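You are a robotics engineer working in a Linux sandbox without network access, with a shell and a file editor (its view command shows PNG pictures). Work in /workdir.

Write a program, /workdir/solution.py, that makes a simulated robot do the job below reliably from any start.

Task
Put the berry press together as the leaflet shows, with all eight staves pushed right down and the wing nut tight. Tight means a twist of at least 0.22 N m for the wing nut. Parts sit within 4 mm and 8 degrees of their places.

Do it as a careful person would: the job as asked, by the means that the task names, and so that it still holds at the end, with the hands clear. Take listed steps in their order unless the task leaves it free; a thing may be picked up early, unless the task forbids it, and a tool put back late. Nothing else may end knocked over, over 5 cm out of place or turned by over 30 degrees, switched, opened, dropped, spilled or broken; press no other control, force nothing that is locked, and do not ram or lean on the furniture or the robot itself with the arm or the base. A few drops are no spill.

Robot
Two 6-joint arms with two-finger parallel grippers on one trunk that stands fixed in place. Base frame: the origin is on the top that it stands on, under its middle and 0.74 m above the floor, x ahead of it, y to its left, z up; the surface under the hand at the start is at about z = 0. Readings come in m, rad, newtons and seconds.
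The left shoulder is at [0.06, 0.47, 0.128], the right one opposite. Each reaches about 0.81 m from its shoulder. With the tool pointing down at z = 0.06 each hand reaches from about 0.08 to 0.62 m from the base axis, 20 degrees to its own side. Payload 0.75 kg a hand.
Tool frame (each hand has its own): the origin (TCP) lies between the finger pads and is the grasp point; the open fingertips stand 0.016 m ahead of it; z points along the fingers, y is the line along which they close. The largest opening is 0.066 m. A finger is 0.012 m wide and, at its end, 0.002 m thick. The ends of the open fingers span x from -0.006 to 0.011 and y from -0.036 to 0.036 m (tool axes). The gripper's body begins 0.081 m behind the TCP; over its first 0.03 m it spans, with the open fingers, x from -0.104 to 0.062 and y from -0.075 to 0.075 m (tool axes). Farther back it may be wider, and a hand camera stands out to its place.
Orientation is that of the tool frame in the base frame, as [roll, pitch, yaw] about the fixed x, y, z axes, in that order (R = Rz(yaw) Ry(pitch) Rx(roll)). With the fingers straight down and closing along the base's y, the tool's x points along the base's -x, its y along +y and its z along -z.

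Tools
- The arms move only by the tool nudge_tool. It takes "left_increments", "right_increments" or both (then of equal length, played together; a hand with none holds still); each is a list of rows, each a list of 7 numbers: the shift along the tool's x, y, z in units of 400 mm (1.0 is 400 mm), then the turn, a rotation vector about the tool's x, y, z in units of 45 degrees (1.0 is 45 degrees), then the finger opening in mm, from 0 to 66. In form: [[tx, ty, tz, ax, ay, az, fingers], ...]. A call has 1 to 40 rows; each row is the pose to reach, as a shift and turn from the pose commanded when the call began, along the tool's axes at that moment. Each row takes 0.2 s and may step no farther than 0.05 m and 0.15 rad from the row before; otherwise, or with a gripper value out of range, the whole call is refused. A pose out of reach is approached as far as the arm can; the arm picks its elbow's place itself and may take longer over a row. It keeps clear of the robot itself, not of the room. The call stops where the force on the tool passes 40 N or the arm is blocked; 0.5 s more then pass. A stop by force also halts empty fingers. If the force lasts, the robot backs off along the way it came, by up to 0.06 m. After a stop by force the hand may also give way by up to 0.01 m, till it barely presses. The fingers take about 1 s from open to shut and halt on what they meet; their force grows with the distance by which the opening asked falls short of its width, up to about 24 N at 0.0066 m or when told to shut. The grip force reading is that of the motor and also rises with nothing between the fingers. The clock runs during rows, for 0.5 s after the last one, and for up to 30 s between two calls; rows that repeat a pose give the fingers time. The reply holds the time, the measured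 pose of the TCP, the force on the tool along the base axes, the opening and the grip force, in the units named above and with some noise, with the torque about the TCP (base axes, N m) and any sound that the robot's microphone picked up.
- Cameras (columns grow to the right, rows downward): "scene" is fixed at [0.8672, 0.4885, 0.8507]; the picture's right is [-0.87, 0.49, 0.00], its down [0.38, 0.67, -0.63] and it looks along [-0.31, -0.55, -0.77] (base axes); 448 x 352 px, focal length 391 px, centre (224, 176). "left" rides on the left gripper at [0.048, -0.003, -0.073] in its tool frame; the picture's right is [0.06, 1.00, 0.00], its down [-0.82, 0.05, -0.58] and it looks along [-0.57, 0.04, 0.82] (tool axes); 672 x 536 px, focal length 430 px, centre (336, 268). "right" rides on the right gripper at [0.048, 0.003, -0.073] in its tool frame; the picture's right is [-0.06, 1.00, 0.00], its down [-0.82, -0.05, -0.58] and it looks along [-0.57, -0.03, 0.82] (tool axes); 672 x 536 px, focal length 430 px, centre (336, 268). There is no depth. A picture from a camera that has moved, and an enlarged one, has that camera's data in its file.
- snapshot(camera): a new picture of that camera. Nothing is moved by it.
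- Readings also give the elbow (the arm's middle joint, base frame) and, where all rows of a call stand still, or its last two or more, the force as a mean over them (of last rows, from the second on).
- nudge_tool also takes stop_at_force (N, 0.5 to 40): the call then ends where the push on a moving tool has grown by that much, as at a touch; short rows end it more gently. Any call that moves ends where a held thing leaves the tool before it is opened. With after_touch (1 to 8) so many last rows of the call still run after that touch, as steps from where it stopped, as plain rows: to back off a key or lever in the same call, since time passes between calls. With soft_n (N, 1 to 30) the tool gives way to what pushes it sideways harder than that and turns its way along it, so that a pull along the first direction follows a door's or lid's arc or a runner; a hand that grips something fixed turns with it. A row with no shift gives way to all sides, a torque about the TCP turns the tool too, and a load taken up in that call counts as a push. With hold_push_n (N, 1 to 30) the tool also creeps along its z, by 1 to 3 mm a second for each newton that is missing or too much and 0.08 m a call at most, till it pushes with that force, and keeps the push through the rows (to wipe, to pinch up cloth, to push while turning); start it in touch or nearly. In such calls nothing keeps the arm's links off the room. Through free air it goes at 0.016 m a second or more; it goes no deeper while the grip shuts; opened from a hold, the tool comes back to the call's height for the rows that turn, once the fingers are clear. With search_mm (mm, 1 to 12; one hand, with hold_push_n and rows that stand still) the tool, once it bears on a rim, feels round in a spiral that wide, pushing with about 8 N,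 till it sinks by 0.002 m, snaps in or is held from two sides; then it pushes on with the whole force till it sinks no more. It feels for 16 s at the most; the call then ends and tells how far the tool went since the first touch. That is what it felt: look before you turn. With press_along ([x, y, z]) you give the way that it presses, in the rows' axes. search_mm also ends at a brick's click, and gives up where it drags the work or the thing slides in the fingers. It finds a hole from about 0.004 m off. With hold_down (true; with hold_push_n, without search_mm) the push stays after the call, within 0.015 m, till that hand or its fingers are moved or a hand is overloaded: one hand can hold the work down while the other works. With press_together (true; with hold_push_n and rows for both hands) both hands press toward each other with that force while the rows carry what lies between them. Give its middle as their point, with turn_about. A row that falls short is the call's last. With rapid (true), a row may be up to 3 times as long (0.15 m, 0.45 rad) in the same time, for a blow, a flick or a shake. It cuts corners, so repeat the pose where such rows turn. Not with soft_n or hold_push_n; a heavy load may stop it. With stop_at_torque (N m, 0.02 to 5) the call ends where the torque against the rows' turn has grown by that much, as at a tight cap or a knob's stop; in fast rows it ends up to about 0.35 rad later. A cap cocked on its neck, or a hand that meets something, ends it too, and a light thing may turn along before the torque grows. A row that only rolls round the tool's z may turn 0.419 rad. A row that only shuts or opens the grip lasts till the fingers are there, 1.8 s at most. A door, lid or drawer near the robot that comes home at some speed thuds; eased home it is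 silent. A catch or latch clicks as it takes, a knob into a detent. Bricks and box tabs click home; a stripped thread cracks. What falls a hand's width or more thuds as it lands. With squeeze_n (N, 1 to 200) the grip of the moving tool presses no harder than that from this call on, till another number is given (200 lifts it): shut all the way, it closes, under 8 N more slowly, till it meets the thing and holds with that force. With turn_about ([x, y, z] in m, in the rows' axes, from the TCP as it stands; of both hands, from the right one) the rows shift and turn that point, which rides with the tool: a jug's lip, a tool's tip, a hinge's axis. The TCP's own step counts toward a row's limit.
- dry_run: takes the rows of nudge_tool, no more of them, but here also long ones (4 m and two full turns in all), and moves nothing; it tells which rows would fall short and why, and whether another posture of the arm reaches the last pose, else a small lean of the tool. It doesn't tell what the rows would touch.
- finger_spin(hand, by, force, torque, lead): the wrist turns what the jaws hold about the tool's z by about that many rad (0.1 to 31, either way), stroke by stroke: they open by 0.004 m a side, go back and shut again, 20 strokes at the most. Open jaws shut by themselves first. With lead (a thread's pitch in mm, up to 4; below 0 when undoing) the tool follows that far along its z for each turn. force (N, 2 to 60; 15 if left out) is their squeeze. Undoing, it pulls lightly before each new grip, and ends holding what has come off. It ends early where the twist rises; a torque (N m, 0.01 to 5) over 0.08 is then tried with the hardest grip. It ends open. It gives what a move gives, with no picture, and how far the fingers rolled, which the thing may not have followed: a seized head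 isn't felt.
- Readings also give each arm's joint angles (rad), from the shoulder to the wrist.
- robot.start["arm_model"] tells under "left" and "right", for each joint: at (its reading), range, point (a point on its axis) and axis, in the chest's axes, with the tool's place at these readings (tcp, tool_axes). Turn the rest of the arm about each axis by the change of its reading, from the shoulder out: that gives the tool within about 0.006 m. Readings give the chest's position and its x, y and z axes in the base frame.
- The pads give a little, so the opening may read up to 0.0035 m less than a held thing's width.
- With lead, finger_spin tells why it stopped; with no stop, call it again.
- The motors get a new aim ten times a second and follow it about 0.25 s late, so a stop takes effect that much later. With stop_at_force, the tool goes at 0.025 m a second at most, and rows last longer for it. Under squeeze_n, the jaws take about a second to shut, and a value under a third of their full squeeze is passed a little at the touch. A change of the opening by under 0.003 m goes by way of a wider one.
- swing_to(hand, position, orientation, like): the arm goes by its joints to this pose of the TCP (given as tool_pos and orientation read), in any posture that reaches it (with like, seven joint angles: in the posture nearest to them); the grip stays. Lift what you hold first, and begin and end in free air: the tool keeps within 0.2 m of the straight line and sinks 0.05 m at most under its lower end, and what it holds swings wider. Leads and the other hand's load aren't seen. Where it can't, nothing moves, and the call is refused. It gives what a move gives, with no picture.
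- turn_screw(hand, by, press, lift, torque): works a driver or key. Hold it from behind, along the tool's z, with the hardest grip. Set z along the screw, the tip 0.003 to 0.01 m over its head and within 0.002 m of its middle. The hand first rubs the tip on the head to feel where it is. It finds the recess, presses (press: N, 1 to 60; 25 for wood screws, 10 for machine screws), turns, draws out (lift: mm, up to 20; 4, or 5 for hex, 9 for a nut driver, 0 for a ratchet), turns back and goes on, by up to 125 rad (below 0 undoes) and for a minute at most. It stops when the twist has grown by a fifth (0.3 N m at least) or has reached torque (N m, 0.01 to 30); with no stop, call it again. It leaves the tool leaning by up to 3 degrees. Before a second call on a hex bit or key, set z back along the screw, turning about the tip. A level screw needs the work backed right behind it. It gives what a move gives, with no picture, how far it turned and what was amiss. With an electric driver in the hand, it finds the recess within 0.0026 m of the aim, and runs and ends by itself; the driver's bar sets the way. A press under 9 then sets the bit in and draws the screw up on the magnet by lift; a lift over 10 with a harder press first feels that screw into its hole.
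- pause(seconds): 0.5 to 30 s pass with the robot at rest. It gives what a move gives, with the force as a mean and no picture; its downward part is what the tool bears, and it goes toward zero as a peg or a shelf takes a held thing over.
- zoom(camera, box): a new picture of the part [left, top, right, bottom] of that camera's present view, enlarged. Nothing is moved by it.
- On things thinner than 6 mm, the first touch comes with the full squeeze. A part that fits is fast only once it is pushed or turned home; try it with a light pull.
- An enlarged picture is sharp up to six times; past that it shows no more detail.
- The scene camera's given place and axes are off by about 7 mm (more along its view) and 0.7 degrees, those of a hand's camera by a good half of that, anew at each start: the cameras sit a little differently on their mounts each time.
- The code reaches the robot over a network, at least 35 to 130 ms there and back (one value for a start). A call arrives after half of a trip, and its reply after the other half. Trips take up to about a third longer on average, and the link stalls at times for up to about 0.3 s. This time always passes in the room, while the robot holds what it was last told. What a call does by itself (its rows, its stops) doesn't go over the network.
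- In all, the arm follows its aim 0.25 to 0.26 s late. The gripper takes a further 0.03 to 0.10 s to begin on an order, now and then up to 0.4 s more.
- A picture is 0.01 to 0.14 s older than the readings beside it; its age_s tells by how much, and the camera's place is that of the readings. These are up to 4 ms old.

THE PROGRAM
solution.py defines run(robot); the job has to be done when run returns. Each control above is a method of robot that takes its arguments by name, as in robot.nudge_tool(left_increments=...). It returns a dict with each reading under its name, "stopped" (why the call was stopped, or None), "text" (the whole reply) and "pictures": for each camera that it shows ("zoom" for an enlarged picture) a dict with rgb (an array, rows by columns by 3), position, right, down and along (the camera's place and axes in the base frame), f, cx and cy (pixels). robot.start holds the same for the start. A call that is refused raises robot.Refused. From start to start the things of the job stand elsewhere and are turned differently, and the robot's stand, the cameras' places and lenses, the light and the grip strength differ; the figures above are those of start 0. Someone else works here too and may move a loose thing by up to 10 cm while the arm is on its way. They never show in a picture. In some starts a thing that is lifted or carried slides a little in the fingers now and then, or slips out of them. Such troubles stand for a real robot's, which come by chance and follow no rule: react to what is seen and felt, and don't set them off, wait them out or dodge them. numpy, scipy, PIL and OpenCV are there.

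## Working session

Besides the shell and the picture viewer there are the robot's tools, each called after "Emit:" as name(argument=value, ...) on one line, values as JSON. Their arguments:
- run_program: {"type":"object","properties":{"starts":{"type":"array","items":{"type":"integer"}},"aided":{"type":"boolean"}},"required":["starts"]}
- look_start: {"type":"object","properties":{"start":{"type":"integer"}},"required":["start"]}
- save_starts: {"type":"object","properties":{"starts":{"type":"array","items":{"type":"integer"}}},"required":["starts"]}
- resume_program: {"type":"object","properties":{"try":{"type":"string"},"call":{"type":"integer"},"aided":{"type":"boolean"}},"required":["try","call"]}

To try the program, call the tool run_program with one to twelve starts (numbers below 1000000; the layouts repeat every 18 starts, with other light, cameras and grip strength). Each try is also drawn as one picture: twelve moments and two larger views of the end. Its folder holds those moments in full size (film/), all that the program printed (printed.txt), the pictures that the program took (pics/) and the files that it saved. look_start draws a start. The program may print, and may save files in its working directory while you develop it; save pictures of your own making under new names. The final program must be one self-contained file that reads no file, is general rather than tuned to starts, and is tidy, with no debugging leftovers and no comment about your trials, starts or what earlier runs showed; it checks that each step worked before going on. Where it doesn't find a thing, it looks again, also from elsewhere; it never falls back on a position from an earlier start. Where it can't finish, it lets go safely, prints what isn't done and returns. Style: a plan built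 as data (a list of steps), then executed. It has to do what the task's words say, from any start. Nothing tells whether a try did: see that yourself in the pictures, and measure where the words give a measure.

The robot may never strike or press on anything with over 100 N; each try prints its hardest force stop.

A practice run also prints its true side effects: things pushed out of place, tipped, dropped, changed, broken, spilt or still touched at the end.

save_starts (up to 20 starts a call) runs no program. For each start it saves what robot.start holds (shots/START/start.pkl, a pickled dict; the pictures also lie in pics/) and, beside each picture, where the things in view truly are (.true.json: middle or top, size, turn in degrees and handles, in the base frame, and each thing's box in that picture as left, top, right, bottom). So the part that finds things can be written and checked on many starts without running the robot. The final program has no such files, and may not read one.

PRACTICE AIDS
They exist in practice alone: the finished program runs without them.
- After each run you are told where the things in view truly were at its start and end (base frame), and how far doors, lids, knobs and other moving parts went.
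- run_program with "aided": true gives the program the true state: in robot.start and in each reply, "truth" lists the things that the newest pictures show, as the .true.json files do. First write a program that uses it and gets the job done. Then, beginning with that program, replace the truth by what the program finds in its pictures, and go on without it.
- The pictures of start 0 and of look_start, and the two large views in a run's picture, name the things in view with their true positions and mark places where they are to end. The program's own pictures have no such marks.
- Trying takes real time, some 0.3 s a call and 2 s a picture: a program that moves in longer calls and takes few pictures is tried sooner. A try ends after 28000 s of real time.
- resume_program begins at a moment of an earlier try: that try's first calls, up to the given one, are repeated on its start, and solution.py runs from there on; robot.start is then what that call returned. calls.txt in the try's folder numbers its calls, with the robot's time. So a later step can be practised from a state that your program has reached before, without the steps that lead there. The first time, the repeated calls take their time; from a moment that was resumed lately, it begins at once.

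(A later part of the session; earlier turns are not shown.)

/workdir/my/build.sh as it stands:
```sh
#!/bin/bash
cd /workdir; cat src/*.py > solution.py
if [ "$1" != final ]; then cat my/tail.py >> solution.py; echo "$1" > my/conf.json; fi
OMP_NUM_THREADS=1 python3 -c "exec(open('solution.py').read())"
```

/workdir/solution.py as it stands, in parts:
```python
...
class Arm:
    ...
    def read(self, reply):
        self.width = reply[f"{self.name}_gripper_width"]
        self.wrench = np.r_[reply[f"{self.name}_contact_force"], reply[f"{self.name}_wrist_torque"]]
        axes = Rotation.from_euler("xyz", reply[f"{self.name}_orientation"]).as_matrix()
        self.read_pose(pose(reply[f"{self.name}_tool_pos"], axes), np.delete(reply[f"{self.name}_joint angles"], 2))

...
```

```bash
cd /workdir; cat src/a_geometry.py src/b_shapes.py src/c_parts.py
```

```text
"""Puts the berry press together with two arms.

The parts are found by fitting their edges to the pictures, and one joint belief holds the errors of the arms, the
cameras and the parts. One hand, the builder, fits every part; the other, the helper, hands it the staves and brings
what lies out of its reach. The plan is a list of steps, each with its own check (see make_plan and run, at the end).
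"""
import functools
import itertools
from collections.abc import Callable
from contextlib import suppress
from dataclasses import dataclass, replace
from types import SimpleNamespace

import cv2
import numpy as np
from scipy.spatial import ConvexHull, KDTree
from scipy.spatial.transform import Rotation

cv2.setNumThreads(1)

MM = 0.001
DEG = np.pi / 180
EX, EY, EZ = np.eye(3)


class Trouble(Exception):
    """A step did not go as planned."""


class Slip(Trouble):
    """A thing has left the fingers."""


class Stop(Trouble):
    """The robot has ended a move by itself."""


# ---------------------------------------------------------------- poses (4 x 4 matrices)

def rot(vector):
    return cv2.Rodrigues(np.array(vector, float))[0]


def rotvec(matrix):
    if np.trace(matrix[:3, :3]) < 0:
        return Rotation.from_matrix(matrix[:3, :3]).as_rotvec()
    sine = np.array([matrix[2, 1] - matrix[1, 2], matrix[0, 2] - matrix[2, 0], matrix[1, 0] - matrix[0, 1]]) / 2
    return sine / np.sinc(np.arctan2(norm(sine), (np.trace(matrix[:3, :3]) - 1) / 2) / np.pi)


def pose(position=(0, 0, 0), axes=None):
    T = np.eye(4)
    T[:3, 3] = position
    if axes is not None:
        T[:3, :3] = axes[:3, :3]
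    return T


def shift(x=0.0, y=0.0, z=0.0):
    return pose((x, y, z))


def turn(axis, angle):
    return pose(axes=rot(np.asarray(axis, float) * angle))


def inv(T):
    return pose(-T[:3, :3].T @ T[:3, 3], T[:3, :3].T)


def apply(T, points):
    return np.asarray(points) @ T[:3, :3].T + T[:3, 3]


def nudged(T, step):
    """T shifted by step[:3] and turned about its own origin by step[3:], both in the outer frame's axes."""
    return pose(T[:3, 3] + step[:3], rot(step[3:]) @ T[:3, :3])


def step_between(A, B):
    """The step with nudged(A, step) == B."""
    return np.concatenate([B[:3, 3] - A[:3, 3], rotvec(B[:3, :3] @ A[:3, :3].T)])


def moved(T, offset):
    return pose(T[:3, 3] + offset, T)


def norm(v):
    return float(np.linalg.norm(v))


def unit(v):
    v = np.asarray(v, float)
    return v / np.maximum(np.linalg.norm(v, axis=-1, keepdims=True), 1e-12)


def skew(v):
    return np.array([[0, -v[2], v[1]], [v[2], 0, -v[0]], [-v[1], v[0], 0]])


def cross(a, b):
    return skew(a) @ b


def carry(origin, new_origin):
    """Turns a small step about one point into the same step about another."""
    matrix = np.eye(6)
    matrix[:3, 3:] = skew(origin - new_origin)
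    return matrix


def wrap(angle, period=2 * np.pi):
    return (angle + period / 2) % period - period / 2


def heading_of(v):
    return float(np.arctan2(v[1], v[0]))


def angle_between(a, b):
    return float(np.arccos(np.clip(unit(a) @ unit(b), -1, 1)))


def aligning(a, b):
    """The smallest rotation that takes direction a to direction b."""
    return rot(unit(cross(a, b)) * angle_between(a, b))


def spread_of(shifts, turns, axes=np.eye(3)):
    """The covariance of a step from standard deviations (m, rad) along the given axes."""
    root = np.zeros((6, 6))
    root[:3, :3], root[3:, 3:] = axes[:3, :3] * shifts, axes[:3, :3] * turns
    return root @ root.T


# ---------------------------------------------------------------- shapes

SHARP, OUTLINE, HOLLOW = 0, 1, 2


class Shape:
    """Points along a thing's edges, with the faces that meet there, and the convex solids it is made of."""

    def __init__(self, spacing=1.3 * MM):
        self.spacing = spacing
        self.rows, self.solids, self.pieces, self.mouths = [], [], [], ()

    def edge(self, a, b, face1, face2, kind=SHARP, T=np.eye(4)):
        a, b = apply(T, [a, b])
        count = max(1, round(norm(b - a) / self.spacing))
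        rest = np.concatenate([(b - a) / count, T[:3, :3] @ unit(face1), T[:3, :3] @ unit(face2), [kind]])
        self.rows += [np.concatenate([a + (b - a) * (k + 0.5) / count, rest]) for k in range(count)]

    def loop(self, outline, z, up, hole=False, kind=SHARP, T=np.eye(4)):
        """The rim of a counter-clockwise outline on a face that looks up (1) or down (-1)."""
        for a, b in zip(outline, np.roll(outline, -1, 0)):
            side = np.array([b[1] - a[1], a[0] - b[0], 0]) * (-1 if hole else 1)
            self.edge([*a, z], [*b, z], up * EZ, side, kind, T)

    def hull(self, corners):
        self.solids.append(np.unique(ConvexHull(corners).equations.round(6), axis=0))
        self.pieces.append(np.asarray(corners))

    def solid(self, outline, low, high, T=np.eye(4)):
        self.hull(apply(T, [[*p, z] for z in (low, high) for p in outline]))

    def prism(self, outline, low, high, T=np.eye(4), smooth=False, rims=(True, True), uprights=True):
        self.solid(outline, low, high, T)
        for wanted, z, up in zip(rims, (low, high), (-1, 1)):
            if wanted:
                self.loop(outline, z, up, T=T)
        along = np.roll(outline, -1, 0) - outline
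        sides = np.c_[along[:, 1], -along[:, 0], np.zeros(len(along))]
        for k, p in enumerate(outline if uprights else []):
            self.edge([*p, low], [*p, high], sides[k - 1], sides[k], OUTLINE if smooth else SHARP, T)

    def cylinder(self, radius, low, high, rims=(True, True)):
        count = int(np.clip(np.pi * radius / self.spacing, 24, 64))
        self.prism(circle(radius, count), low, high, smooth=True, rims=rims)

    def bore(self, radius, low, high):
        self.loop(circle(radius), low, -1, True)
        self.loop(circle(radius), high, 1, True)
        self.mouths = low, high

    def done(self):
        rows = np.array(self.rows).reshape(-1, 13)
        self.points, self.strides, self.face1, self.face2 = (rows[:, k:k + 3] for k in (0, 3, 6, 9))
        self.kind, self.lots = rows[:, 12], np.arange(len(rows)) * 0.618034 % 1
        self.planes = np.vstack(self.solids)
        self.firsts = np.cumsum([0] + [len(planes) for planes in self.solids[:-1]])
        self.corners = np.vstack(self.pieces)
        self.corners = self.corners[ConvexHull(self.corners).vertices]
        skin = thinned(np.vstack([self.points, *map(skin_of, self.pieces)]), max(4 * MM, self.spacing))
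        self.skin = np.vstack([self.corners, skin])
        self.low, self.high = self.corners.min(0), self.corners.max(0)
        self.middle = (self.low + self.high) / 2
        self.radius = np.linalg.norm(self.corners - self.middle, axis=1).max()
        return self

    def facing(self, eye):
        """Which edge points an eye (in the shape's frame) would see if nothing were in between."""
        to_eye = unit(eye - self.points)
        a, b = (to_eye * self.face1).sum(1), (to_eye * self.face2).sum(1)
        return np.where(self.kind == SHARP, np.maximum(a, b) > 0.03,
                        np.where(self.kind == OUTLINE, a * b < 0, np.minimum(a, b) > 0.03))

    def hides(self, points, eye, grow=-0.3 * MM):
        """Which points the solids hide from the eye, all in the shape's frame; a solid round the eye hides nothing."""
        depth = points @ self.planes[:, :3].T + self.planes[:, 3] - grow
        rate = self.planes[:, :3] @ eye + self.planes[:, 3] - grow - depth
        meet = -depth / np.where(np.abs(rate) < 1e-12, 1e-12, rate)
        enter = np.maximum.reduceat(np.where(rate <= -1e-12, meet, 0), self.firsts, 1)
        leave = np.minimum.reduceat(np.where(rate > -1e-12, meet, 1), self.firsts, 1)
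        return ((np.maximum(enter, 0) < leave) & (leave < 1)).any(1)

    def distance(self, T, points, far=0.05):
        """About how far the nearest of the points lies from the shape at T, up to far."""
        local = (points - T[:3, 3]) @ T[:3, :3]
        local = local[((local > self.low - far) & (local < self.high + far)).all(1)]
        if not len(local):
            return far
        heights = local @ self.planes[:, :3].T + self.planes[:, 3]
        return min(far, np.maximum.reduceat(heights, self.firsts, 1).min())


def skin_of(corners, spacing=6 * MM):
    """Points on the edges and across the faces of the corners' convex hull."""
    pairs = {tuple(sorted(pair)) for face in ConvexHull(corners).simplices for pair in itertools.combinations(face, 2)}
    return np.vstack([np.linspace(corners[a], corners[b], 2 + int(norm(corners[a] - corners[b]) / spacing))
                      for a, b in pairs])


def thinned(points, cell):
    return points[np.unique(np.round(points / cell), axis=0, return_index=True)[1]]


def circle(radius, count=24, start=0.0):
    angles = start + np.arange(count) * 2 * np.pi / count
    return radius * np.c_[np.cos(angles), np.sin(angles)]


def octagon(apothem):
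    return circle(apothem / np.cos(np.pi / 8), 8, np.pi / 8)


def rectangle(x0, x1, y0, y1):
    return np.array([[x0, y0], [x1, y0], [x1, y1], [x0, y1]])


def centred(length, width):
    return rectangle(-length / 2, length / 2, -width / 2, width / 2)


# ---------------------------------------------------------------- the parts, the board and the hand

BOARD_TOP = 14 * MM
BOARD_SIZE = np.array([329, 819]) * MM
PAN_FLOOR, PAN_RADIUS, SPINDLE_TOP = 30 * MM, 77 * MM, 171 * MM
SLOT_RADIUS = 50.7 * MM
FINGER_TIP = 16 * MM
PAD_MIDDLE = 3 * MM
ELBOW_BEND = np.arctan2(0.06, 0.3)


def spout():
    s = Shape(3 * MM)
    for x in (-12.4, 10.4):
        s.prism(rectangle(x, x + 2, -100, -77) * MM, 23 * MM, 41 * MM)
    s.prism(rectangle(-10.4, 10.4, -100, -77) * MM, 23 * MM, 27 * MM, uprights=False)
    return s


def handles():
    s = Shape(2.5 * MM)
    for k in range(2):
        s.prism(rectangle(59.7, 82, -10.7, 10.7) * MM, 17.5 * MM, 30 * MM, turn(EZ, k * np.pi))
    return s


def pan_shape():
    s = spout()
    outer, inner, top, bottom = PAN_RADIUS, 73 * MM, 43 * MM, 24.5 * MM
    s.solid(circle(outer, 32), bottom, PAN_FLOOR)
    s.solid(circle(inner - 4 * MM, 12), 0, bottom)
    half = np.array([1, np.tan(np.pi / 24)])
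    for k in range(1, 24):
        s.solid([r * half * [1, side] for r in (inner, outer - 0.6 * MM) for side in (-1, 1)], PAN_FLOOR, top,
                turn(EZ, (k - 6) * np.pi / 12))
    for a, b in itertools.pairwise(circle(1, 144, -np.pi / 2)[5:-4]):
        out = np.r_[a + b, 0]
        for r, z, faces, kind in ((outer, top, (EZ, out), SHARP), (inner, top, (EZ, -out), SHARP),
                                  (inner, PAN_FLOOR, (EZ, -out), HOLLOW), (outer, bottom, (-EZ, out), SHARP)):
            s.edge([*a * r, z], [*b * r, z], *faces, kind)
    s.cylinder(5.9 * MM, PAN_FLOOR, SPINDLE_TOP)
    for k in range(4):
        s.prism(rectangle(62, 67, -9, 9) * MM, PAN_FLOOR, 37 * MM, turn(EZ, (k + 0.5) * np.pi / 2))
    return s.done()


def cage_shape():
    s = handles()
    outer, inner = 59.7 * MM, 41.4 * MM
    half = np.array([1, np.tan(np.pi / 8)])
    for low, high in np.array([[-30, -18.5], [18.5, 30]]) * MM:
        for k in range(8):
            T = turn(EZ, k * np.pi / 4)
            s.solid([r * half * [1, side] for r in (inner, outer) for side in (-1, 1)], low, high, T)
            for z, up in ((low, -1), (high, 1)):
                s.loop(rectangle(44.6, 56.8, -14.7, 14.7) * MM, z, up, True, T=T)
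        for z, up in ((low, -1), (high, 1)):
            s.loop(octagon(outer), z, up)
            s.loop(octagon(inner), z, up, True)
    for k in range(4):
        s.prism(rectangle(47, 60.7, -5, 5) * MM, -18.5 * MM, 18.5 * MM, turn(EZ, (k - 0.25) * np.pi / 2),
                rims=(False, False))
    return s.done()


def stave_shape():
    s = Shape()
    big, small, shoulder, end = centred(11, 28) * MM, centred(7, 24) * MM, 38 * MM, 40 * MM
    s.hull([[*p, up * z] for outline, z in ((big, shoulder), (small, end)) for p in outline for up in (-1, 1)])
    sides = [-EY, EX, EY, -EX]
    for k in range(4):
        s.edge([*big[k], -shoulder], [*big[k], shoulder], sides[k - 1], sides[k])
        for up in (-1, 1):
            bevel = sides[k] + up * EZ
            s.edge([*big[k], up * shoulder], [*big[k - 3], up * shoulder], sides[k], bevel)
            s.edge([*small[k], up * end], [*small[k - 3], up * end], up * EZ, bevel)
    return s.done()


def ring_shape(radius, height, bore):
    s = Shape()
    s.cylinder(radius, -height / 2, height / 2)
    s.bore(bore, -height / 2, height / 2)
    return s.done()


def plate_shape():
    s = Shape()
    s.cylinder(39 * MM, -17 * MM, -5 * MM)
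    s.cylinder(16 * MM, -5 * MM, 17 * MM, rims=(False, True))
    s.loop(circle(16 * MM, 40), -5 * MM, 1, kind=HOLLOW)
    s.bore(7.6 * MM, -17 * MM, 17 * MM)
    return s.done()


def block_shape():
    s = Shape()
    s.prism(centred(72, 30) * MM, -8 * MM, 8 * MM)
    s.bore(7 * MM, -8 * MM, 8 * MM)
    return s.done()


def nut_shape():
    s = Shape()
    s.cylinder(13 * MM, -9 * MM, 9 * MM)
    s.bore(6.3 * MM, -9 * MM, 9 * MM)
    wing = np.array([[11, -6], [26, -0.6], [28.5, 17.3], [21, 18.9], [11, 8.6]]) * MM
    for k in range(2):
        s.prism(wing, -3.25 * MM, 3.25 * MM, turn(EZ, k * np.pi) @ turn(EX, np.pi / 2))
    return s.done()


def press_shape():
    """The room that the finished press takes up, however it is turned."""
    s = Shape(8 * MM)
    for radius, low, high in ((84, 0, 88), (60, 88, 108), (40, 108, 160), (8, 160, 172)):
        s.solid(circle(radius * MM), low * MM, high * MM)
    return s.done()


def board_shape():
    s = Shape(10 * MM)
    s.prism(centred(*BOARD_SIZE), 0, BOARD_TOP)
    return s.done()


def leaflet_shape(width=0.419, length=0.302, lean=29 * DEG, foot=0.19):
    """The leaflet's frame lies under the middle of its lower edge, with x towards the board."""
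    s = Shape(10 * MM)
    face = turn(EY, np.pi / 2 - lean)
    s.prism(rectangle(-length, 0, -width / 2, width / 2), -2 * MM, 0, face, rims=(False, True), uprights=False)
    for y in np.linspace(-width / 2, width / 2, 20)[:-1]:
        s.solid(rectangle(-length, 0, y, y + width / 19), -2 * MM, -1 * MM, face)
    s.solid(rectangle(-foot, 0, -width / 2, width / 2), 0, 2 * MM)
    return s.done()


def finger_shape(side):
    """A finger at zero opening, in the tool's frame; side is the sign of its y."""
    def corner(back, front, outer):
        x = PAD_MIDDLE + (5.8 * MM + 0.205 * back if front else -5.8 * MM - 0.345 * back)
        return np.array([x, side * (min(1.2 * MM + 0.4 * back, 27 * MM) if outer else 0.087 * back), FINGER_TIP - back])

    s = Shape(1 * MM)
    for a, b in (((0, 1, 1), (40 * MM, 1, 1)), ((0, 0, 0), (40 * MM, 0, 0)), ((0, 1, 0), (0, 0, 0))):
        s.edge(corner(*a), corner(*b), EX, EX)
    s.hull([corner(back, front, outer) for back in (0, 65 * MM) for front in (0, 1) for outer in (0, 1)])
    s.solid(rectangle(-31, 30, side * 5, side * 28) * MM, -80 * MM, -49 * MM)
    return s.done()


def palm_shape():
    """The rail with its sliders, the two cameras and the wrist, each somewhat larger than it is."""
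    s = Shape(10 * MM)
    for outline, low, high in (((-36, 36, -78, 78), -116, -80), ((-16, 16, -64, 64), -80, -73), ((-108, -36, -27, 27), -145, -78),
                               ((36, 62, -17, 17), -111, -70), ((-45, 45, -40, 40), -225, -116)):
        s.solid(rectangle(*outline) * MM, low * MM, high * MM)
    return s.done()


def upper_arm_shape():
    """A slim bar between the shoulder's bracket and the elbow's, which stands out forward; z runs from joint to joint."""
    s, bar = Shape(15 * MM), turn(EY, -ELBOW_BEND)
    s.solid(octagon(58 * MM), -0.03, 0.07, bar)
    s.solid(rectangle(-27, 27, -8, 8) * MM, 0.07, 0.3, bar)
    s.solid(rectangle(-85, 40, -50, 50) * MM, 0.255, 0.335)
    return s.done()


def forearm_shape():
    s = Shape(15 * MM)
    s.solid(octagon(42 * MM), -0.03, 0.33)
    return s.done()


PRESS, BOARD, LEAFLET, PALM = press_shape(), board_shape(), leaflet_shape(), palm_shape()
LINKS = upper_arm_shape(), forearm_shape()
FINGERS = {side: finger_shape(side) for side in (-1, 1)}

UPRIGHT, FLIPPED = np.eye(4), turn(EX, np.pi)
X_UP, Y_UP = turn(EY, -np.pi / 2), turn(EX, np.pi / 2)


@dataclass(eq=False)
class Kind:
    name: str
    shape: Shape
    fold: int                 # it looks the same this many times in a turn about its z; 0 if it is round
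    flips: bool               # it looks the same upside down
    rests: list               # the ways it can lie on a flat top, the wanted one first
    tint: tuple               # its colour against the board's (lightness, redness, yellowness), and the leeway in each
    leans: tuple = ()         # tilts at which it may lie on the board's edge
    twins: int = 1            # it looks much the same this many times within one fold
    ears: Shape = None        # what sticks out and tells those twins apart

    def height(self, axes):
        """How high its origin is when it stands on a flat top, turned like this."""
        return -(self.shape.corners @ axes[2, :3]).min()

    def likes(self, round_fold=24):
        """The turns that leave it looking the same."""
        fold = self.fold or round_fold
        return [turn(EZ, 2 * np.pi * k / fold) @ flip for flip in (UPRIGHT, FLIPPED)[:1 + self.flips]
                for k in range(fold)]


PAN = Kind("pan", pan_shape(), 1, False, [UPRIGHT], ((-0.7, 0.95, -0.3), (0.6, 0.35, 0.25)), (), 72, spout().done())
CAGE = Kind("cage", cage_shape(), 2, False, [UPRIGHT, Y_UP], ((-0.2, -0.2, -0.35), (0.8, 0.2, 0.25)), (9 * DEG,),
            4, handles().done())
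STAVE = Kind("stave", stave_shape(), 2, True, [X_UP, Y_UP], ((-0.25, 0.02, -0.14), (0.7, 0.13, 0.16)), (20 * DEG,))
TUBE = Kind("drain tube", ring_shape(13 * MM, 50 * MM, 8.2 * MM), 0, True, [UPRIGHT, X_UP],
            ((-0.1, -0.19, -0.4), (0.7, 0.13, 0.14)), (18 * DEG,))
PLATE = Kind("pressing plate", plate_shape(), 0, False, [UPRIGHT], ((-0.1, 0.04, 0.02), (0.6, 0.14, 0.18)), (14 * DEG,))
BLOCK = Kind("pressing block", block_shape(), 2, True, [UPRIGHT, Y_UP], ((-0.4, 0.22, -0.07), (0.7, 0.15, 0.17)),
             (15 * DEG, 29 * DEG))
COLLAR = Kind("thrust collar", ring_shape(17 * MM, 10 * MM, 7.8 * MM), 0, True, [UPRIGHT],
              ((-0.3, 0.0, 0.48), (0.8, 0.2, 0.25)), (30 * DEG, 50 * DEG))
NUT = Kind("wing nut", nut_shape(), 2, False, [UPRIGHT], ((-1.4, -0.21, -0.42), (0.7, 0.2, 0.2)))
```

```bash
cd /workdir; cat src/g_arm.py src/e_belief.py
```

```text
# ---------------------------------------------------------------- the arms

UPPER_ARM, FOREARM, HAND = np.hypot(0.06, 0.3), 0.3, 0.1997
JOINT_LOW = np.array([-2.9, -1.7, ELBOW_BEND + 0.18, -2.9, 0.2, -2.98])
JOINT_HIGH = np.array([2.9, 1.21, 2.9, 2.9, 2.12, 2.98])
SLIDING_LAG = np.array([3, 10, 8, 3, 4, 3]) * 1e-3
WOBBLE = spread_of(0.5 * MM, 0.15 * DEG)
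WIDE_OPEN = 66 * MM
DOWN = np.diag([-1.0, 1.0, -1.0])


def linkage(shoulder, q):
    """The poses of the upper arm, the forearm and the tool, and the tool's Jacobian."""
    side = np.sign(shoulder[1])
    base = rot(-side * q[0] * EZ)
    upper = pose(shoulder, base @ rot((q[1] + ELBOW_BEND) * EY))
    fore = pose(shoulder + UPPER_ARM * upper[:3, 2], base @ rot((q[1] + q[2]) * EY))
    rolled = fore[:3, :3] @ rot(-side * q[3] * EZ)
    axes = rolled @ rot(q[4] * EY) @ rot(-side * q[5] * EZ)
    wrist = fore[:3, 3] + FOREARM * fore[:3, 2]
    tool = pose(wrist + HAND * axes[:, 2], axes)
    hinges = np.array([-side * EZ, base[:, 1], base[:, 1], -side * fore[:3, 2], rolled[:, 1], -side * axes[:, 2]])
    levers = tool[:3, 3] - [shoulder, shoulder, fore[:3, 3], wrist, wrist, wrist]
    return upper, fore, tool, np.vstack([np.cross(hinges, levers).T, hinges.T])


def solve_joints(shoulder, T):
    """The joint angles, elbow up and wrist bent down, that put the tool at T; None if it is too far."""
    side = np.sign(shoulder[1])
    wrist = T[:3, 3] - HAND * T[:3, 2] - shoulder
    cosine = (wrist @ wrist - UPPER_ARM ** 2 - FOREARM ** 2) / (2 * UPPER_ARM * FOREARM)
    if abs(cosine) > 1:
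        return None
    bend, heading = np.arccos(cosine), heading_of(wrist)
    lean = np.arctan2(norm(wrist[:2]), wrist[2]) - np.arctan2(FOREARM * np.sin(bend), UPPER_ARM + FOREARM * cosine)
    rest = rot(-(lean + bend) * EY) @ rot(-heading * EZ) @ T[:3, :3]
    return np.array([-side * heading, lean - ELBOW_BEND, bend + ELBOW_BEND, -side * np.arctan2(rest[1, 2], rest[0, 2]),
                     np.arccos(np.clip(rest[2, 2], -1, 1)), -side * np.arctan2(rest[2, 1], -rest[2, 0])])


def burden(q):
    """How much of its own weight the arm bears at the shoulder and at the elbow, each up to 1."""
    return np.array([(np.sin(q[1] + ELBOW_BEND) + np.sin(q[1] + q[2])) / 2, np.sin(q[1] + q[2])])


def hand_bodies(T, opening):
    return [(FINGERS[side], T @ shift(y=side * opening / 2)) for side in (-1, 1)] + [(PALM, T)]


class Arm:
    """An arm with soft, sticky joints whose true pose is somewhat off its readings.

    Its errors in the belief: six joint offsets, a shift of its base, two sags, and a wobble that fades as it moves.
    """

    def __init__(self, robot, belief, name):
        self.robot, self.belief, self.name = robot, belief, name
        self.side = 1 if name == "left" else -1
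        self.shoulder = np.array([0.06, 0.47 * self.side, 0.128])
        lasting = np.r_[np.array([1.3, 1.1, 1.3, 3, 2.6, 4]) * DEG, [3 * MM] * 3, [0.5 * DEG] * 2]
        self.errors, self.span = np.zeros(17), belief.add(self, np.diag(np.r_[lasting ** 2, np.diag(WOBBLE)]))
        self.q = np.delete(robot.start[f"{name}_joint angles"], 2)
        self.read(robot.start)
        self.goal, self.command, self.in_step = self.q.copy(), self.q.copy(), False
        self.way, self.trim = np.ones(6, int), np.zeros((2, 6))
        self.opening, self.held, self.hold, self.fingers_seen = min(self.width, WIDE_OPEN), None, None, False
        self.source, self.balks = None, []
        self.mount = inv(self.as_read(self.q)) @ View.of(robot.start["pictures"][name]).camera
        self.camera = Frame(belief, self, self.mount, spread_of(np.array([4.2, 4.2, 6.5]) * MM, 0.45 * DEG, self.mount))

    # ---- where it is

    def correct(self, change):
        self.errors += change

    def offsets(self, q):
        return self.errors[:6] + np.r_[0, self.errors[9:11] * burden(q), 0, 0, 0]

    def as_read(self, q):
        return linkage(self.shoulder, q)[2]

    def pose_at(self, q):
        return nudged(moved(self.as_read(q + self.offsets(q)), self.errors[6:9]), self.errors[11:])

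    @property
    def pose(self):
        return self.pose_at(self.q)

    @property
    def position(self):
        return self.pose[:3, 3]

    def rates(self):
        jacobian = linkage(self.shoulder, self.q + self.offsets(self.q))[3]
        rates = self.belief.blank()
        rates[:, self.span] = np.c_[jacobian, np.eye(6, 3), jacobian[:, 1:3] * burden(self.q), np.eye(6)]
        return rates

    def joints_for(self, T, margin=0.0):
        """The readings at which the tool truly is at T, or None if it cannot get there."""
        q = solve_joints(self.shoulder, moved(nudged(T, -self.errors[11:]), -self.errors[6:9]))
        if q is None:
            return None
        q = q - self.offsets(q)
        q[5] = wrap(q[5])
        return q if np.all((q > JOINT_LOW + margin) & (q < JOINT_HIGH - margin / 4)) else None

    def must_reach(self, T):
        q = self.joints_for(T)
        if q is None:
            raise Trouble(f"the {self.name} arm cannot reach {T[:3, 3].round(3)}")
        return q

    def balks_near(self, point, distance):
        """How often the tool has failed to get to somewhere near a point."""
        return sum(norm(balk - point) < distance for balk in self.balks)

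    def raised(self, q, height, straight=True):
        """Joint angles with the tool so much higher: straight up, drawn in as far as that takes, or from the shoulder."""
        T = self.pose_at(q)
        for inward in np.arange(0, 0.3, 0.01) if height and straight else ():
            above = self.joints_for(moved(T, height * EZ + inward * unit((self.shoulder - T[:3, 3]) * [1, 1, 0])))
            if above is not None and abs(above[5] - q[5]) < 1:
                return above
        return np.clip(q + height * np.array([0, -2.2, 0, 0, 1.8, 0]), JOINT_LOW, JOINT_HIGH) if height else q

    def bodies(self, q=None, opening=None):
        q, opening = self.q if q is None else q, self.width if opening is None else opening
        return hand_bodies(self.pose_at(q), opening) + list(zip(LINKS, linkage(self.shoulder, q + self.offsets(q))))

    def read(self, reply):
        self.width = reply[f"{self.name}_gripper_width"]
        self.wrench = np.r_[reply[f"{self.name}_contact_force"], reply[f"{self.name}_wrist_torque"]]
        axes = Rotation.from_euler("xyz", reply[f"{self.name}_orientation"]).as_matrix()
        self.read_pose(pose(reply[f"{self.name}_tool_pos"], axes), np.delete(reply[f"{self.name}_joint angles"], 2))

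    def read_pose(self, T, q):
        _, _, tool, jacobian = linkage(self.shoulder, q)
        weighted = jacobian.T * np.repeat([1, 0.05], 3)
        q = q + np.linalg.solve(weighted @ jacobian + 1e-3 * np.eye(6), weighted @ step_between(tool, T))
        kept = np.exp(-norm(q - self.q) / 0.6 - 0.12 * min(1, norm(q - self.q) / 0.01))
        self.q = q
        self.errors[11:] *= kept
        span, rates = slice(self.span.stop - 6, self.span.stop), self.belief.blank()
        rates[:, span] = kept * np.eye(6)
        self.belief.redefine(span, rates, (1 - kept ** 2) * WOBBLE)

    def snapshot(self):
        view = View.of(self.robot.snapshot(camera=self.name)["pictures"][self.name])
        self.read_pose(view.camera @ inv(self.mount), self.q)
        view.camera = self.camera.pose
        return view

    # ---- how it moves

    def aim(self, goal):
        """The command that leaves the joints at goal when they arrive the way they last went."""
        sag = np.r_[0, [0.024, 0.006] * burden(goal), 0, 0.002, 0]
        return goal - sag + SLIDING_LAG * (2 * self.way - 1) + self.trim[self.way, range(6)]

    def stride(self, command):
        """As much of the way to a command as one row may go."""
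        most, start = 0.4 if np.array_equal(self.command[:5], command[:5]) else 0.14, self.as_read(self.command)
        while True:
            step = step_between(start, self.as_read(command))
            excess = max(norm(step[:3]) / 0.047, norm(step[3:]) / most, np.abs(command - self.command).max() / 0.5)
            if excess <= 1:
                return command
            command = self.command + (command - self.command) * min(0.99 / excess, 0.7)

    def send(self, commands, **options):
        """Plays joint commands as rows, in as few calls as it takes; returns why the move was ended early, if it was."""
        commands = list(commands)
        while True:
            start, rows = self.as_read(self.command), []
            while commands and len(rows) < 40 and (not rows or norm(rows[-1][3:6]) < 3.4):
                self.command = self.stride(commands[0])
                if self.command is commands[0]:
                    del commands[0]
                local = inv(start) @ self.as_read(self.command)
                rows.append([*(local[:3, 3] / 0.4).tolist(), *(rotvec(local) / (45 * DEG)).tolist(), round(self.opening / MM, 2)])
            reply = self.call("nudge_tool", **{f"{self.name}_increments": rows}, **options)
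            is_cut, lag = "out of reach" in reply["text"], np.abs(self.q - self.command).max()
            why = reply["stopped"] or ("it fell short" if lag > (0.1 if is_cut else 0.4) else "")
            if why or is_cut:
                self.lose_step()
            if self.held and (self.width < self.hold.width - 6 * MM or "left the tool" in why):
                self.lose_hold()
            if why and not options:
                raise Stop(f"the {self.name} arm was stopped: {why}")
            if why or not commands:
                return why

    def call(self, control, **arguments):
        try:
            reply = getattr(self.robot, control)(**arguments)
        except self.robot.Refused as refusal:
            self.lose_step()
            raise Trouble(f"{control} was refused: {refusal}") from refusal
        self.read(reply)
        return reply

    def lose_step(self):
        """After a call that chose its own end, the command is known only roughly."""
        self.goal, self.in_step = self.q.copy(), False
        self.command = self.aim(self.goal)

    def lose_hold(self):
        thing, self.held = self.held, None
        thing.attach(None)
        thing.found = thing.fitted
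        raise Slip(f"the {thing.kind.name} slipped out of the fingers")

    def regain_step(self):
        """Tells the arm afresh where to be, if its command is known only roughly."""
        if self.in_step:
            return
        self.command = np.clip(self.command, JOINT_LOW, JOINT_HIGH)
        T = self.as_read(self.command)
        with suppress(Trouble):
            self.call("swing_to", hand=self.name, position=T[:3, 3].tolist(), like=np.insert(self.command, 2, 0).tolist(),
                      orientation=Rotation.from_matrix(T[:3, :3]).as_euler("xyz").tolist())
            self.in_step = True

    def follow(self, goals, free=True, **options):
        """Leads the joints through goals, one a row. A free run teaches how far they come to rest off their aim."""
        commands, run = [], np.zeros(6)
        for goal, ahead in zip(goals, [*goals[2:], goals[-1], goals[-1]]):
            way = np.where(np.abs(ahead - self.goal) > 1.5e-3, ahead > self.goal, self.way)
            way = np.where(np.abs(goal - self.goal) > 1e-3, goal > self.goal, way)
            run = run * (way == self.way) + np.abs(goal - self.goal)
            self.way, self.goal = way, goal
            commands.append(self.aim(goal))
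        why = self.send(commands, **options)
        if free and self.in_step:
            error = np.clip(self.goal - self.q, -0.03, 0.03) * (run > 0.008)
            self.trim += 0.3 * error
            self.trim[self.way, range(6)] += 0.45 * error
        return why

    def sweep(self, start, end, pace=0.04):
        """Goals along a straight way of the joints, easing in and out."""
        poses = [self.as_read(q) for q in np.linspace(start, end, 5)]
        steps = np.abs([step_between(a, b) for a, b in itertools.pairwise(poses)])
        length = 4 * max(max(norm(s[:3]) / pace, norm(s[3:]) / 0.135) for s in steps)
        strides = np.r_[0.4, 0.75, np.ones(max(0, int(np.ceil(length - 2.3)))), 0.75, 0.4] if length > 0.5 else np.ones(1)
        return [start + (end - start) * share for share in np.cumsum(strides) / strides.sum()]

    def line(self, start, end, pace=8 * MM):
        """Goals along a straight way of the tool."""
        step = step_between(start, end)
        count = int(max(2, np.ceil(norm(step[:3]) / pace), np.ceil(norm(step[3:]) / 0.1)))
        return [self.must_reach(nudged(start, step * k / count)) for k in range(1, count + 1)]

    def onward(self, offset, pace=8 * MM):
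        """Goals that carry on from the last one by an offset of the tool."""
        start = self.pose_at(self.goal)
        return self.line(start, moved(start, offset), pace)

    def run_up(self, T, direction, length=12 * MM):
        """Goals that come to T along a direction, with every joint sliding, as it must to end where it is told."""
        goal = self.must_reach(T)
        before = self.joints_for(moved(T, -length * direction))
        if before is None:
            before = 2 * goal - self.must_reach(moved(T, length * direction))
        lead = goal - before
        lead = np.where(lead < -1e-3, -1, 1) * np.maximum(np.abs(lead), 0.013)
        return [goal - lead * share for share in (1, 1, 0.7, 0.45, 0.2, 0, 0)]

    def miss(self, T, point, direction):
        """How far a point (in the tool's frame) lies sideways of where it would with the tool at T."""
        return norm(cross(apply(T, point) - apply(self.pose, point), direction))

    def settle(self, T, direction, point, tolerance, tries=2):
        """Comes to T again and again until a point on the tool lies within a tolerance of its line."""
        for _ in range(tries):
            error = step_between(self.pose, T)
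            if self.miss(T, point, direction) < tolerance and norm(error[:3]) < 3 * MM and norm(error[3:]) < 1.2 * DEG:
                return
            goals = self.run_up(T, direction)
            self.follow(self.sweep(self.goal, goals[0], 0.015) + goals[1:])

    def roll_to(self, angle):
        """Turns the last joint alone."""
        angles = np.linspace(self.goal[5], angle, 2 + int(abs(angle - self.goal[5]) / 0.36))[1:]
        self.follow([np.r_[self.goal[:5], a] for a in (*angles, angle, angle)], free=False)

    def relax(self):
        """Stops pushing: the command comes back to where the joints are."""
        self.goal = self.q.copy()
        calm = self.aim(self.goal) - SLIDING_LAG * (2 * self.way - 1)
        self.send(np.linspace(self.command, calm, 4)[1:])

    def set_opening(self, opening):
        """Moves the fingers alone; a stop halts them too, so after one they are told again."""
        self.opening = float(np.clip(opening, 0, WIDE_OPEN))
        try:
            self.send([self.command])
        except Stop:
            self.send([self.command])


# ---------------------------------------------------------------- what is known, and how well

class Belief:
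    """One Kalman filter over the errors of the arms, the cameras and the things."""

    def __init__(self):
        self.spread, self.members = np.zeros((0, 0)), []

    def add(self, member, spread):
        start = len(self.spread)
        self.spread = np.pad(self.spread, (0, len(spread)))
        self.spread[start:, start:] = spread
        self.members.append(member)
        return slice(start, len(self.spread))

    def blank(self):
        return np.zeros((6, len(self.spread)))

    def redefine(self, span, rates, noise):
        """The errors in span become rates @ errors, plus new noise."""
        mixed = rates @ self.spread
        self.spread[span], self.spread[:, span] = mixed, mixed.T
        self.spread[span, span] = mixed @ rates.T + noise

    def absorb(self, rates, before, step, after):
        """Takes in that rates @ errors, with the spread before, turned out as step with the spread after."""
        gain = np.linalg.solve(before, rates @ self.spread).T
        self.spread -= gain @ (before - after) @ gain.T
        self.spread = (self.spread + self.spread.T) / 2
        change = gain @ step
        for member in self.members:
            member.correct(change[member.span])

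    def measure(self, rates, value, deviations):
        before = rates @ self.spread @ rates.T + np.diag(np.square(deviations))
        self.absorb(rates, before, value, 0 * before)


class Frame:
    """A pose that is known roughly, in the base frame or riding on a parent."""

    def __init__(self, belief, parent, local, spread):
        self.belief, self.parent, self.local = belief, parent, local
        self.span = belief.add(self, spread)

    def correct(self, change):
        self.local = nudged(self.local, change)

    @property
    def pose(self):
        return self.local if self.parent is None else self.parent.pose @ self.local

    @property
    def position(self):
        return self.pose[:3, 3]

    def parent_axes(self):
        return np.eye(6) if self.parent is None else np.kron(np.eye(2), self.parent.pose[:3, :3])

    def rates_on(self, parent):
        """How a point here would move with the belief's errors if it rode on parent."""
        return self.belief.blank() if parent is None else carry(parent.pose[:3, 3], self.position) @ parent.rates()

    def rates(self):
        rates = self.rates_on(self.parent)
        rates[:, self.span] += self.parent_axes()
        return rates

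    def put(self, T, spread, parent=None):
        """Forgets the old pose: it is at T, with that spread (base axes) against the parent."""
        self.parent, self.local = parent, T if parent is None else inv(parent.pose) @ T
        self.belief.redefine(self.span, self.belief.blank(), 0)
        self.loosen(spread)

    def attach(self, parent):
        T, rates = self.pose, self.rates() - self.rates_on(parent)
        self.parent, self.local = parent, T if parent is None else inv(parent.pose) @ T
        self.belief.redefine(self.span, self.parent_axes().T @ rates, 0)

    def loosen(self, spread):
        self.belief.spread[self.span, self.span] += self.parent_axes().T @ spread @ self.parent_axes()


class Thing(Frame):
    def __init__(self, belief, kind):
        super().__init__(belief, None, np.eye(4), np.zeros((6, 6)))
        self.kind, self.shape = kind, kind.shape
        self.seen = self.found = self.fitted = self.propped = False
        self.left_at = []

    @property
    def body(self):
        return self.shape, self.pose
```

```bash
cd /workdir; cat src/h_world.py
```

```text
# ---------------------------------------------------------------- the table and what is on it

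KIT = {PAN: 1, CAGE: 1, STAVE: 8, TUBE: 1, PLATE: 1, BLOCK: 2, COLLAR: 1, NUT: 1}
SURE_MATCH = {PAN: 0.4, CAGE: 0.45, STAVE: 0.6, TUBE: 0.56, PLATE: 0.5, BLOCK: 0.62, COLLAR: 0.65, NUT: 0.5}


class Obstacles:
    """Points on everything that a moving arm must keep off, and the board and table under them."""

    def __init__(self, bodies, board):
        self.points = np.vstack([apply(T, shape.skin) for shape, T in bodies])
        self.board = board

    def gap(self, bodies, far=0.03):
        centre = bodies[0][1][:3, 3]
        near = self.points[np.abs(self.points - centre).max(1) < 0.26]
        return min(shape.distance(T, self.points if shape in LINKS else near, far) for shape, T in bodies)

    def height(self, bodies):
        points = np.vstack([apply(T, shape.skin) for shape, T in bodies if shape not in LINKS])
        points = points[points[:, 2] < points[:, 2].min() + BOARD_TOP]
        return min(points[:, 2].min(), np.maximum(beyond_board(self.board, points), points[:, 2] - BOARD_TOP).min())


class World:
    def __init__(self, robot):
        self.robot, self.belief = robot, Belief()
        self.arms = [Arm(robot, self.belief, name) for name in ("left", "right")]
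        self.overview = View.of(robot.start["pictures"]["scene"])
        self.scene = Frame(self.belief, None, self.overview.camera,
                           spread_of(np.array([7, 7, 11]) * MM, 0.7 * DEG, self.overview.camera))
        self.board = Frame(self.belief, None, np.eye(4), np.zeros((6, 6)))
        self.leaflet, self.mirages = np.eye(4), {kind: [] for kind in KIT}
        self.things = [Thing(self.belief, kind) for kind, number in KIT.items() for _ in range(number)]

    def all(self, kind):
        return [thing for thing in self.things if thing.kind is kind]

    def bodies(self, without=()):
        """Everything known but the board, less some things and arms."""
        bodies = [thing.body for thing in self.things if thing.found and thing not in without]
        return bodies + [b for arm in self.arms if arm not in without for b in arm.bodies()] + [(LEAFLET, self.leaflet)]

    def obstacles(self, *without):
        return Obstacles(self.bodies(without), self.board.pose)

    def level(self, points, inset=0.0):
        return BOARD_TOP * (beyond_board(self.board.pose, points) < -inset)

    # ---- pictures

    def zoom(self, point, size):
        """An enlarged picture from the scene camera of so large a neighbourhood of a point."""
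        view = self.overview
        view.camera = self.scene.pose
        whole = np.array([view.width, view.height])
        box = np.round(whole * np.clip(size * view.f / norm(point - view.eye) / view.height, 1 / 6, 1))
        low = np.clip(np.round(view.project(point) - box / 2), 0, whole - box)
        return self.enlarged(low, low + box)

    def enlarged(self, low, high):
        reply = self.robot.zoom(camera="scene", box=[int(x) for x in (*low, *high)])
        view = View.of(reply["pictures"]["zoom"])
        view.camera = self.scene.pose
        return view

    def mosaic(self, places, times=4):
        """One large picture of the places, made of enlarged ones."""
        small = self.overview
        small.camera = self.scene.pose
        size = np.array([small.width, small.height])
        rgb = cv2.resize(small.rgb, None, fx=times, fy=times, interpolation=cv2.INTER_CUBIC)
        mask = np.ones(rgb.shape[:2], bool)
        pixels = small.project([p + [*corner, z] for p in places for corner in centred(CELL, CELL) / 1.5 for z in (0, 0.05)])
        for tile in np.unique(pixels[small.shows(pixels)] * times // size, axis=0).astype(int):
            (u, v), (width, height) = tile * size, size
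            picture = self.enlarged(tile * size // times, (tile + 1) * size // times).rgb
            rgb[v:v + height, u:u + width] = cv2.resize(picture, (int(width), int(height)))
            mask[v + 3:v + height - 3, u + 3:u + width - 3] = False
        return View(rgb, small.f * times, (small.centre + 0.5) * times - 0.5, self.scene.pose, mask)

    # ---- learning from pictures

    def doubt(self, camera, frame):
        """How the frame's pose, as the camera sees it, depends on the belief's errors."""
        return frame.rates() - carry(camera.position, frame.position) @ camera.rates()

    def match(self, view, camera, frame, bodies, others, slack=0.0, guess=np.zeros(6)):
        """Fits bodies that move with a frame to a view, within the doubt about that frame and some slack."""
        view.camera = camera.pose
        rates, ray = self.doubt(camera, frame), frame.position - view.eye
        across = 0.12 * MM + 0.25 * norm(ray) / view.f
        noise = spread_of(np.array([across, across, 0.005 * norm(ray)]), across / bodies[0][0].radius, aligning(EZ, ray))
        before = rates @ self.belief.spread @ rates.T + noise + slack
        found = fit(view, bodies, frame.position, before, others, guess)
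        return replace(found, score=found.score * (found.count >= 30), before=before)

    def learn(self, camera, frame, found):
        self.belief.absorb(self.doubt(camera, frame), found.before, found.step, 0.997 * found.spread + 0.003 * found.before)

    def observe(self, view, camera, frame, bodies, others, slack=0.0, least=0.42):
        """Learns from a match if it is good enough."""
        found = self.match(view, camera, frame, bodies, others, slack)
        if found.score >= least:
            self.learn(camera, frame, found)
        return found.score >= least

    def see(self, view, camera, thing, least=0.42, slips=(), group=None, learn=True):
        """Learns where a thing is, by itself or by a group of things that move with it.

        Slips are the spreads, small to large, by which it may have moved; a move has to match clearly better.
        """
        group = group or [thing] + [other for other in self.things if other.parent is thing and thing.kind is CAGE]
        scene = view, camera, thing, [t.body for t in group], self.bodies(group)
        best, moved_by = self.match(*scene), np.zeros((6, 6))
        for number, slip in enumerate(slips):
            if number == 0 or best.score < least + 0.08:
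                other = self.match(*scene, slip)
                if other.score > best.score + 0.04:
                    best, moved_by = other, slip
        if best.score >= least and (learn or moved_by.any()):
            thing.loosen(moved_by)
            self.learn(camera, thing, best)
        return best.score >= least

    def rematch(self, view, camera, thing, guesses, spread):
        """Tries quite other poses for a thing that matches poorly, and takes one that is clearly better; False if none is."""
        others, parent = self.bodies([thing]), thing.parent
        least = max(0.6, self.match(view, camera, thing, [thing.body], others).score + 0.12)
        fits = [(fit(view, [(thing.shape, T)], T[:3, 3], spread, others), T) for T in guesses if least < 0.85]
        better = [(found.score, nudged(T, found.step)) for found, T in fits if found.score > least and found.count >= 30]
        if better:
            thing.put(max(better, key=lambda pair: pair[0])[1], spread / 2, camera)
            thing.attach(parent)
            self.see(view, camera, thing)
        return bool(better)

    def in_sight(self, view, without=()):
        """The things that stand in a view, the nearest first."""
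        things = [t for t in self.things if t.found and t not in without and t.parent not in self.arms
                  and (t.position - view.eye) @ view.camera[:3, 2] > 0.03 and view.shows(view.project([t.position]), 20)[0]]
        return sorted(things, key=lambda t: norm(t.position - view.eye))

    def look(self, arm, without=(), landmarks=2):
        """A picture from a hand, with that hand's pose set right by the things that show in it."""
        view = arm.snapshot()
        if not arm.fingers_seen:
            arm.fingers_seen = self.see_fingers(view, arm)
        things = self.in_sight(view, without)
        if things:
            rates = self.doubt(arm.camera, things[0])[:3]
            if np.trace(rates @ self.belief.spread @ rates.T) > (7 * MM) ** 2:
                bodies = [t.body for t in things] + [(BOARD, self.board.pose)]
                self.observe(view, arm.camera, things[0], bodies, self.bodies(things), spread_of(1.5 * MM, 0.5 * DEG), 0.3)
        for thing in [t for t in things if not t.fitted or t.kind is CAGE][:landmarks]:
            self.see(view, arm.camera, thing, 0.55)
        view.camera = arm.camera.pose
        return view

    def see_fingers(self, view, arm):
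        """Learns how a hand's camera sits on its mount, if both fingers show clearly."""
        scene = view, arm.camera, arm, hand_bodies(arm.pose, arm.width)[:2], [], spread_of(0.4 * MM, 0.3 * DEG)
        best = self.match(*scene)
        for offset in (0 * EZ, *(sign * 8 * MM * axis for axis in view.camera[:3, 1:3].T for sign in (1, -1))):
            best = max(best, self.match(*scene, best.step + np.r_[offset, 0, 0, 0]), key=lambda match: match.score)
        if best.score > 0.67:
            self.learn(arm.camera, arm, best)
        return best.score > 0.67

    def ground(self, thing):
        """Learns from the fact that a loose thing rests on the board or the table, unless it is propped on another."""
        if thing.propped:
            return
        T = thing.pose
        up = max((sign * T[:3, :3] @ rest[2, :3] for rest in thing.kind.rests for sign in (1, -1)), key=lambda v: v[2])
        if thing.kind.fold == 0 and abs(T[2, 2]) < 0.7:
            up = unit(EZ - T[2, 2] * T[:3, 2])
        edge = abs(beyond_board(self.board.pose, thing.position))
        tilt = rotvec(aligning(up, EZ))
        if norm(tilt) < (12 if edge > thing.shape.radius else 4) * DEG and edge > 12 * MM:
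            drop = self.level(thing.position) + thing.kind.height(rot(tilt) @ T[:3, :3]) - T[2, 3]
            self.belief.measure(thing.rates()[2:5], np.r_[drop, tilt[:2]], [0.3 * MM, 0.3 * DEG, 0.3 * DEG])
        else:
            skin = apply(T, thing.shape.skin)
            self.belief.measure(thing.rates()[2:3], np.r_[(self.level(skin, 5 * MM) - skin[:, 2]).max()], [2.5 * MM])

    # ---- finding things

    def on_table(self, shape, guesses, spread):
        """Where a large thing stands on the table, by the best match to the scene camera's picture."""
        view, hands = self.overview, [b for arm in self.arms for b in arm.bodies()]
        view.camera = self.scene.pose
        fits = [(fit(view, [(shape, T)], T[:3, 3], spread, hands), T) for T in guesses]
        match, T = max(fits, key=lambda pair: pair[0].score * pair[0].count ** 0.3)
        if match.score < 0.3:
            raise Trouble("the board and the leaflet are not to be seen")
        T = nudged(T, match.step)
        return pose([*T[:2, 3], 0], turn(EZ, heading_of(T[:, 0])))

    def find_board(self):
        guesses = [shift(x, y) for x in np.arange(0.42, 0.63, 0.04) for y in np.arange(-0.1, 0.11, 0.05)]
        board = self.on_table(BOARD, guesses, spread_of(np.array([20, 25, 10]) * MM, np.array([0.6, 0.6, 2.5]) * DEG))
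        self.board.put(board, spread_of(np.array([30, 30, 0.1]) * MM, np.array([0.02, 0.02, 2]) * DEG))
        self.observe(self.overview, self.scene, self.board, [(BOARD, board)], [b for arm in self.arms for b in arm.bodies()], least=0.3)

    def find_leaflet(self):
        guesses = [self.board.pose @ shift(x, y) for x in (-0.245, -0.22) for y in np.arange(-0.16, 0.17, 0.04)]
        self.leaflet = self.on_table(LEAFLET, guesses, spread_of(np.array([12, 20, 1]) * MM, np.array([0.3, 0.3, 6]) * DEG))

    def cells(self, centre=None, within=0.0):
        """The middles of the squares in which the table is searched."""
        board = self.board.pose
        places = apply(board, [[x, y, 0] for x in (np.arange(5) - 2.75) * CELL for y in (np.arange(10) - 4.5) * CELL])
        places[:, 2] = (BOARD_TOP + self.level(places, 0.03)) / 2
        if centre is not None:
            places = places[np.abs(places - centre)[:, :2].max(1) < within + CELL / 2]
        return list(places)

    def distrust(self, kind, T):
        """How much better a match has to be where a closer look has shown no such thing before."""
        times = sum(norm(T[:3, 3] - P[:3, 3]) < 12 * MM and abs(abs(T[2, 2]) - abs(P[2, 2])) < 0.5 for P in self.mirages[kind])
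        return min(0.15, 0.06 * times)

    def discover(self, view, camera, places, things, leniency=0.0):
        """Searches places in a view for those of the things that are not found yet."""
        for large in (True, False, False):
            missing = [t for t in things if not t.found and (t.kind.twins > 1) == large]
            if not missing:
                continue
            view.camera = camera.pose
            known = self.bodies()
            wanted = {kind: sum(t.kind is kind for t in missing) for kind in dict.fromkeys(t.kind for t in missing)}
            matches = spot(covered(view, known), wanted, self.board.pose, places, known)
            taken = [outline_of(view, *t.body) for t in self.in_sight(view) if t.kind.twins == 1]
            seen_from, count = view.camera, len(taken)
            for score, kind, T in sorted(matches, key=lambda m: -m[0] - 3 * m[1].shape.radius):
                thing = next((t for t in missing if t.kind is kind and not t.found), None)
                view.camera = seen_from
                outline = outline_of(view, kind.shape, T)
                T = camera.pose @ inv(seen_from) @ T
                wedged = kind is STAVE and self.obstacles(*self.arms).gap([(kind.shape, T)]) < 4 * MM
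                if (thing and score > SURE_MATCH[kind] + (0.05 if wedged else -leniency) + self.distrust(kind, T)
                        and all(shared(outline, other) < 0.45 for other in taken)):
                    taken.append(outline)
                    self.note(view, camera, thing, T)
            if len(taken) == count and not large:
                return

    def note(self, view, camera, thing, T):
        """Takes a thing as found at T in a view."""
        view.camera, ray = camera.pose, T[:3, 3] - camera.position
        if thing.kind is PAN and thing.seen:
            T = best_twin(view, PAN, T, self.bodies(), board_tint(view, self.board.pose), thing.pose)
        thing.put(T, spread_of(np.array([3 * MM, 3 * MM, 3 * MM + 0.01 * norm(ray)]), 4 * DEG, aligning(EZ, ray)), camera)
        thing.attach(None)
        thing.seen, thing.found, thing.propped = True, True, False
        self.see(view, camera, thing, 0.3)
        self.ground(thing)
```

```bash
cd /workdir; cp -r src src_bak35; my/build.sh final; wc solution.py; awk 'length>140{print FILENAME": "FNR" "length}' solution.py; python3 -m pyflakes solution.py 2>&1 | head; python3 - <<'E'
import ast,re,collections
s=open('solution.py').read(); t=ast.parse(s)
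names=collections.Counter(re.findall(r'[A-Za-z_][A-Za-z_0-9]*',s))
for n in ast.walk(t):
    if isinstance(n,(ast.FunctionDef,ast.ClassDef)) and names[n.name]<2: print('unused def',n.name)
    if isinstance(n,ast.Name) and isinstance(n.ctx,ast.Store) and names[n.id]<2: print('unused name',n.id,n.lineno)
    if isinstance(n,ast.Attribute) and isinstance(n.ctx,ast.Store) and names[n.attr]<2: print('unused attr',n.attr,n.lineno)
    if isinstance(n,ast.FunctionDef):
        loads={m.id for m in ast.walk(n) if isinstance(m,ast.Name) and isinstance(m.ctx,ast.Load)}
        for a in n.args.args:
            if a.arg not in loads and a.arg not in('self','_'): print('unused arg',n.name,a.arg)
        for m in ast.walk(n):
            if isinstance(m,ast.Name) and isinstance(m.ctx,ast.Store) and m.id not in loads and m.id!='_': print('unused local',n.name,m.id)
E
grep -n -i -E 'open\(|pickle|truth|debug|trial|TODO|start [0-9]|layout|imwrite|np\.save|np\.load|time\.|print\(' solution.py
```

```text
  2872  18307 144621 solution.py
python3.13: No module named pyflakes
1810:        def is_open(a, b, room):
1816:            if all(is_open(*corners[k:k + 2], room) for k in (0, 2, 1)):
2655:            print(f"above the seat of the {thing.kind.name}: {mishap}")
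2858:            print(f"{step.name}: not right yet")
2860:            print(f"{step.name}: {trouble}")
2870:            print("Not done:", "; ".join(left.name for left in plan[number:-1]) or step.name)
2872:    print("The press is together and the wing nut is tight.")
```

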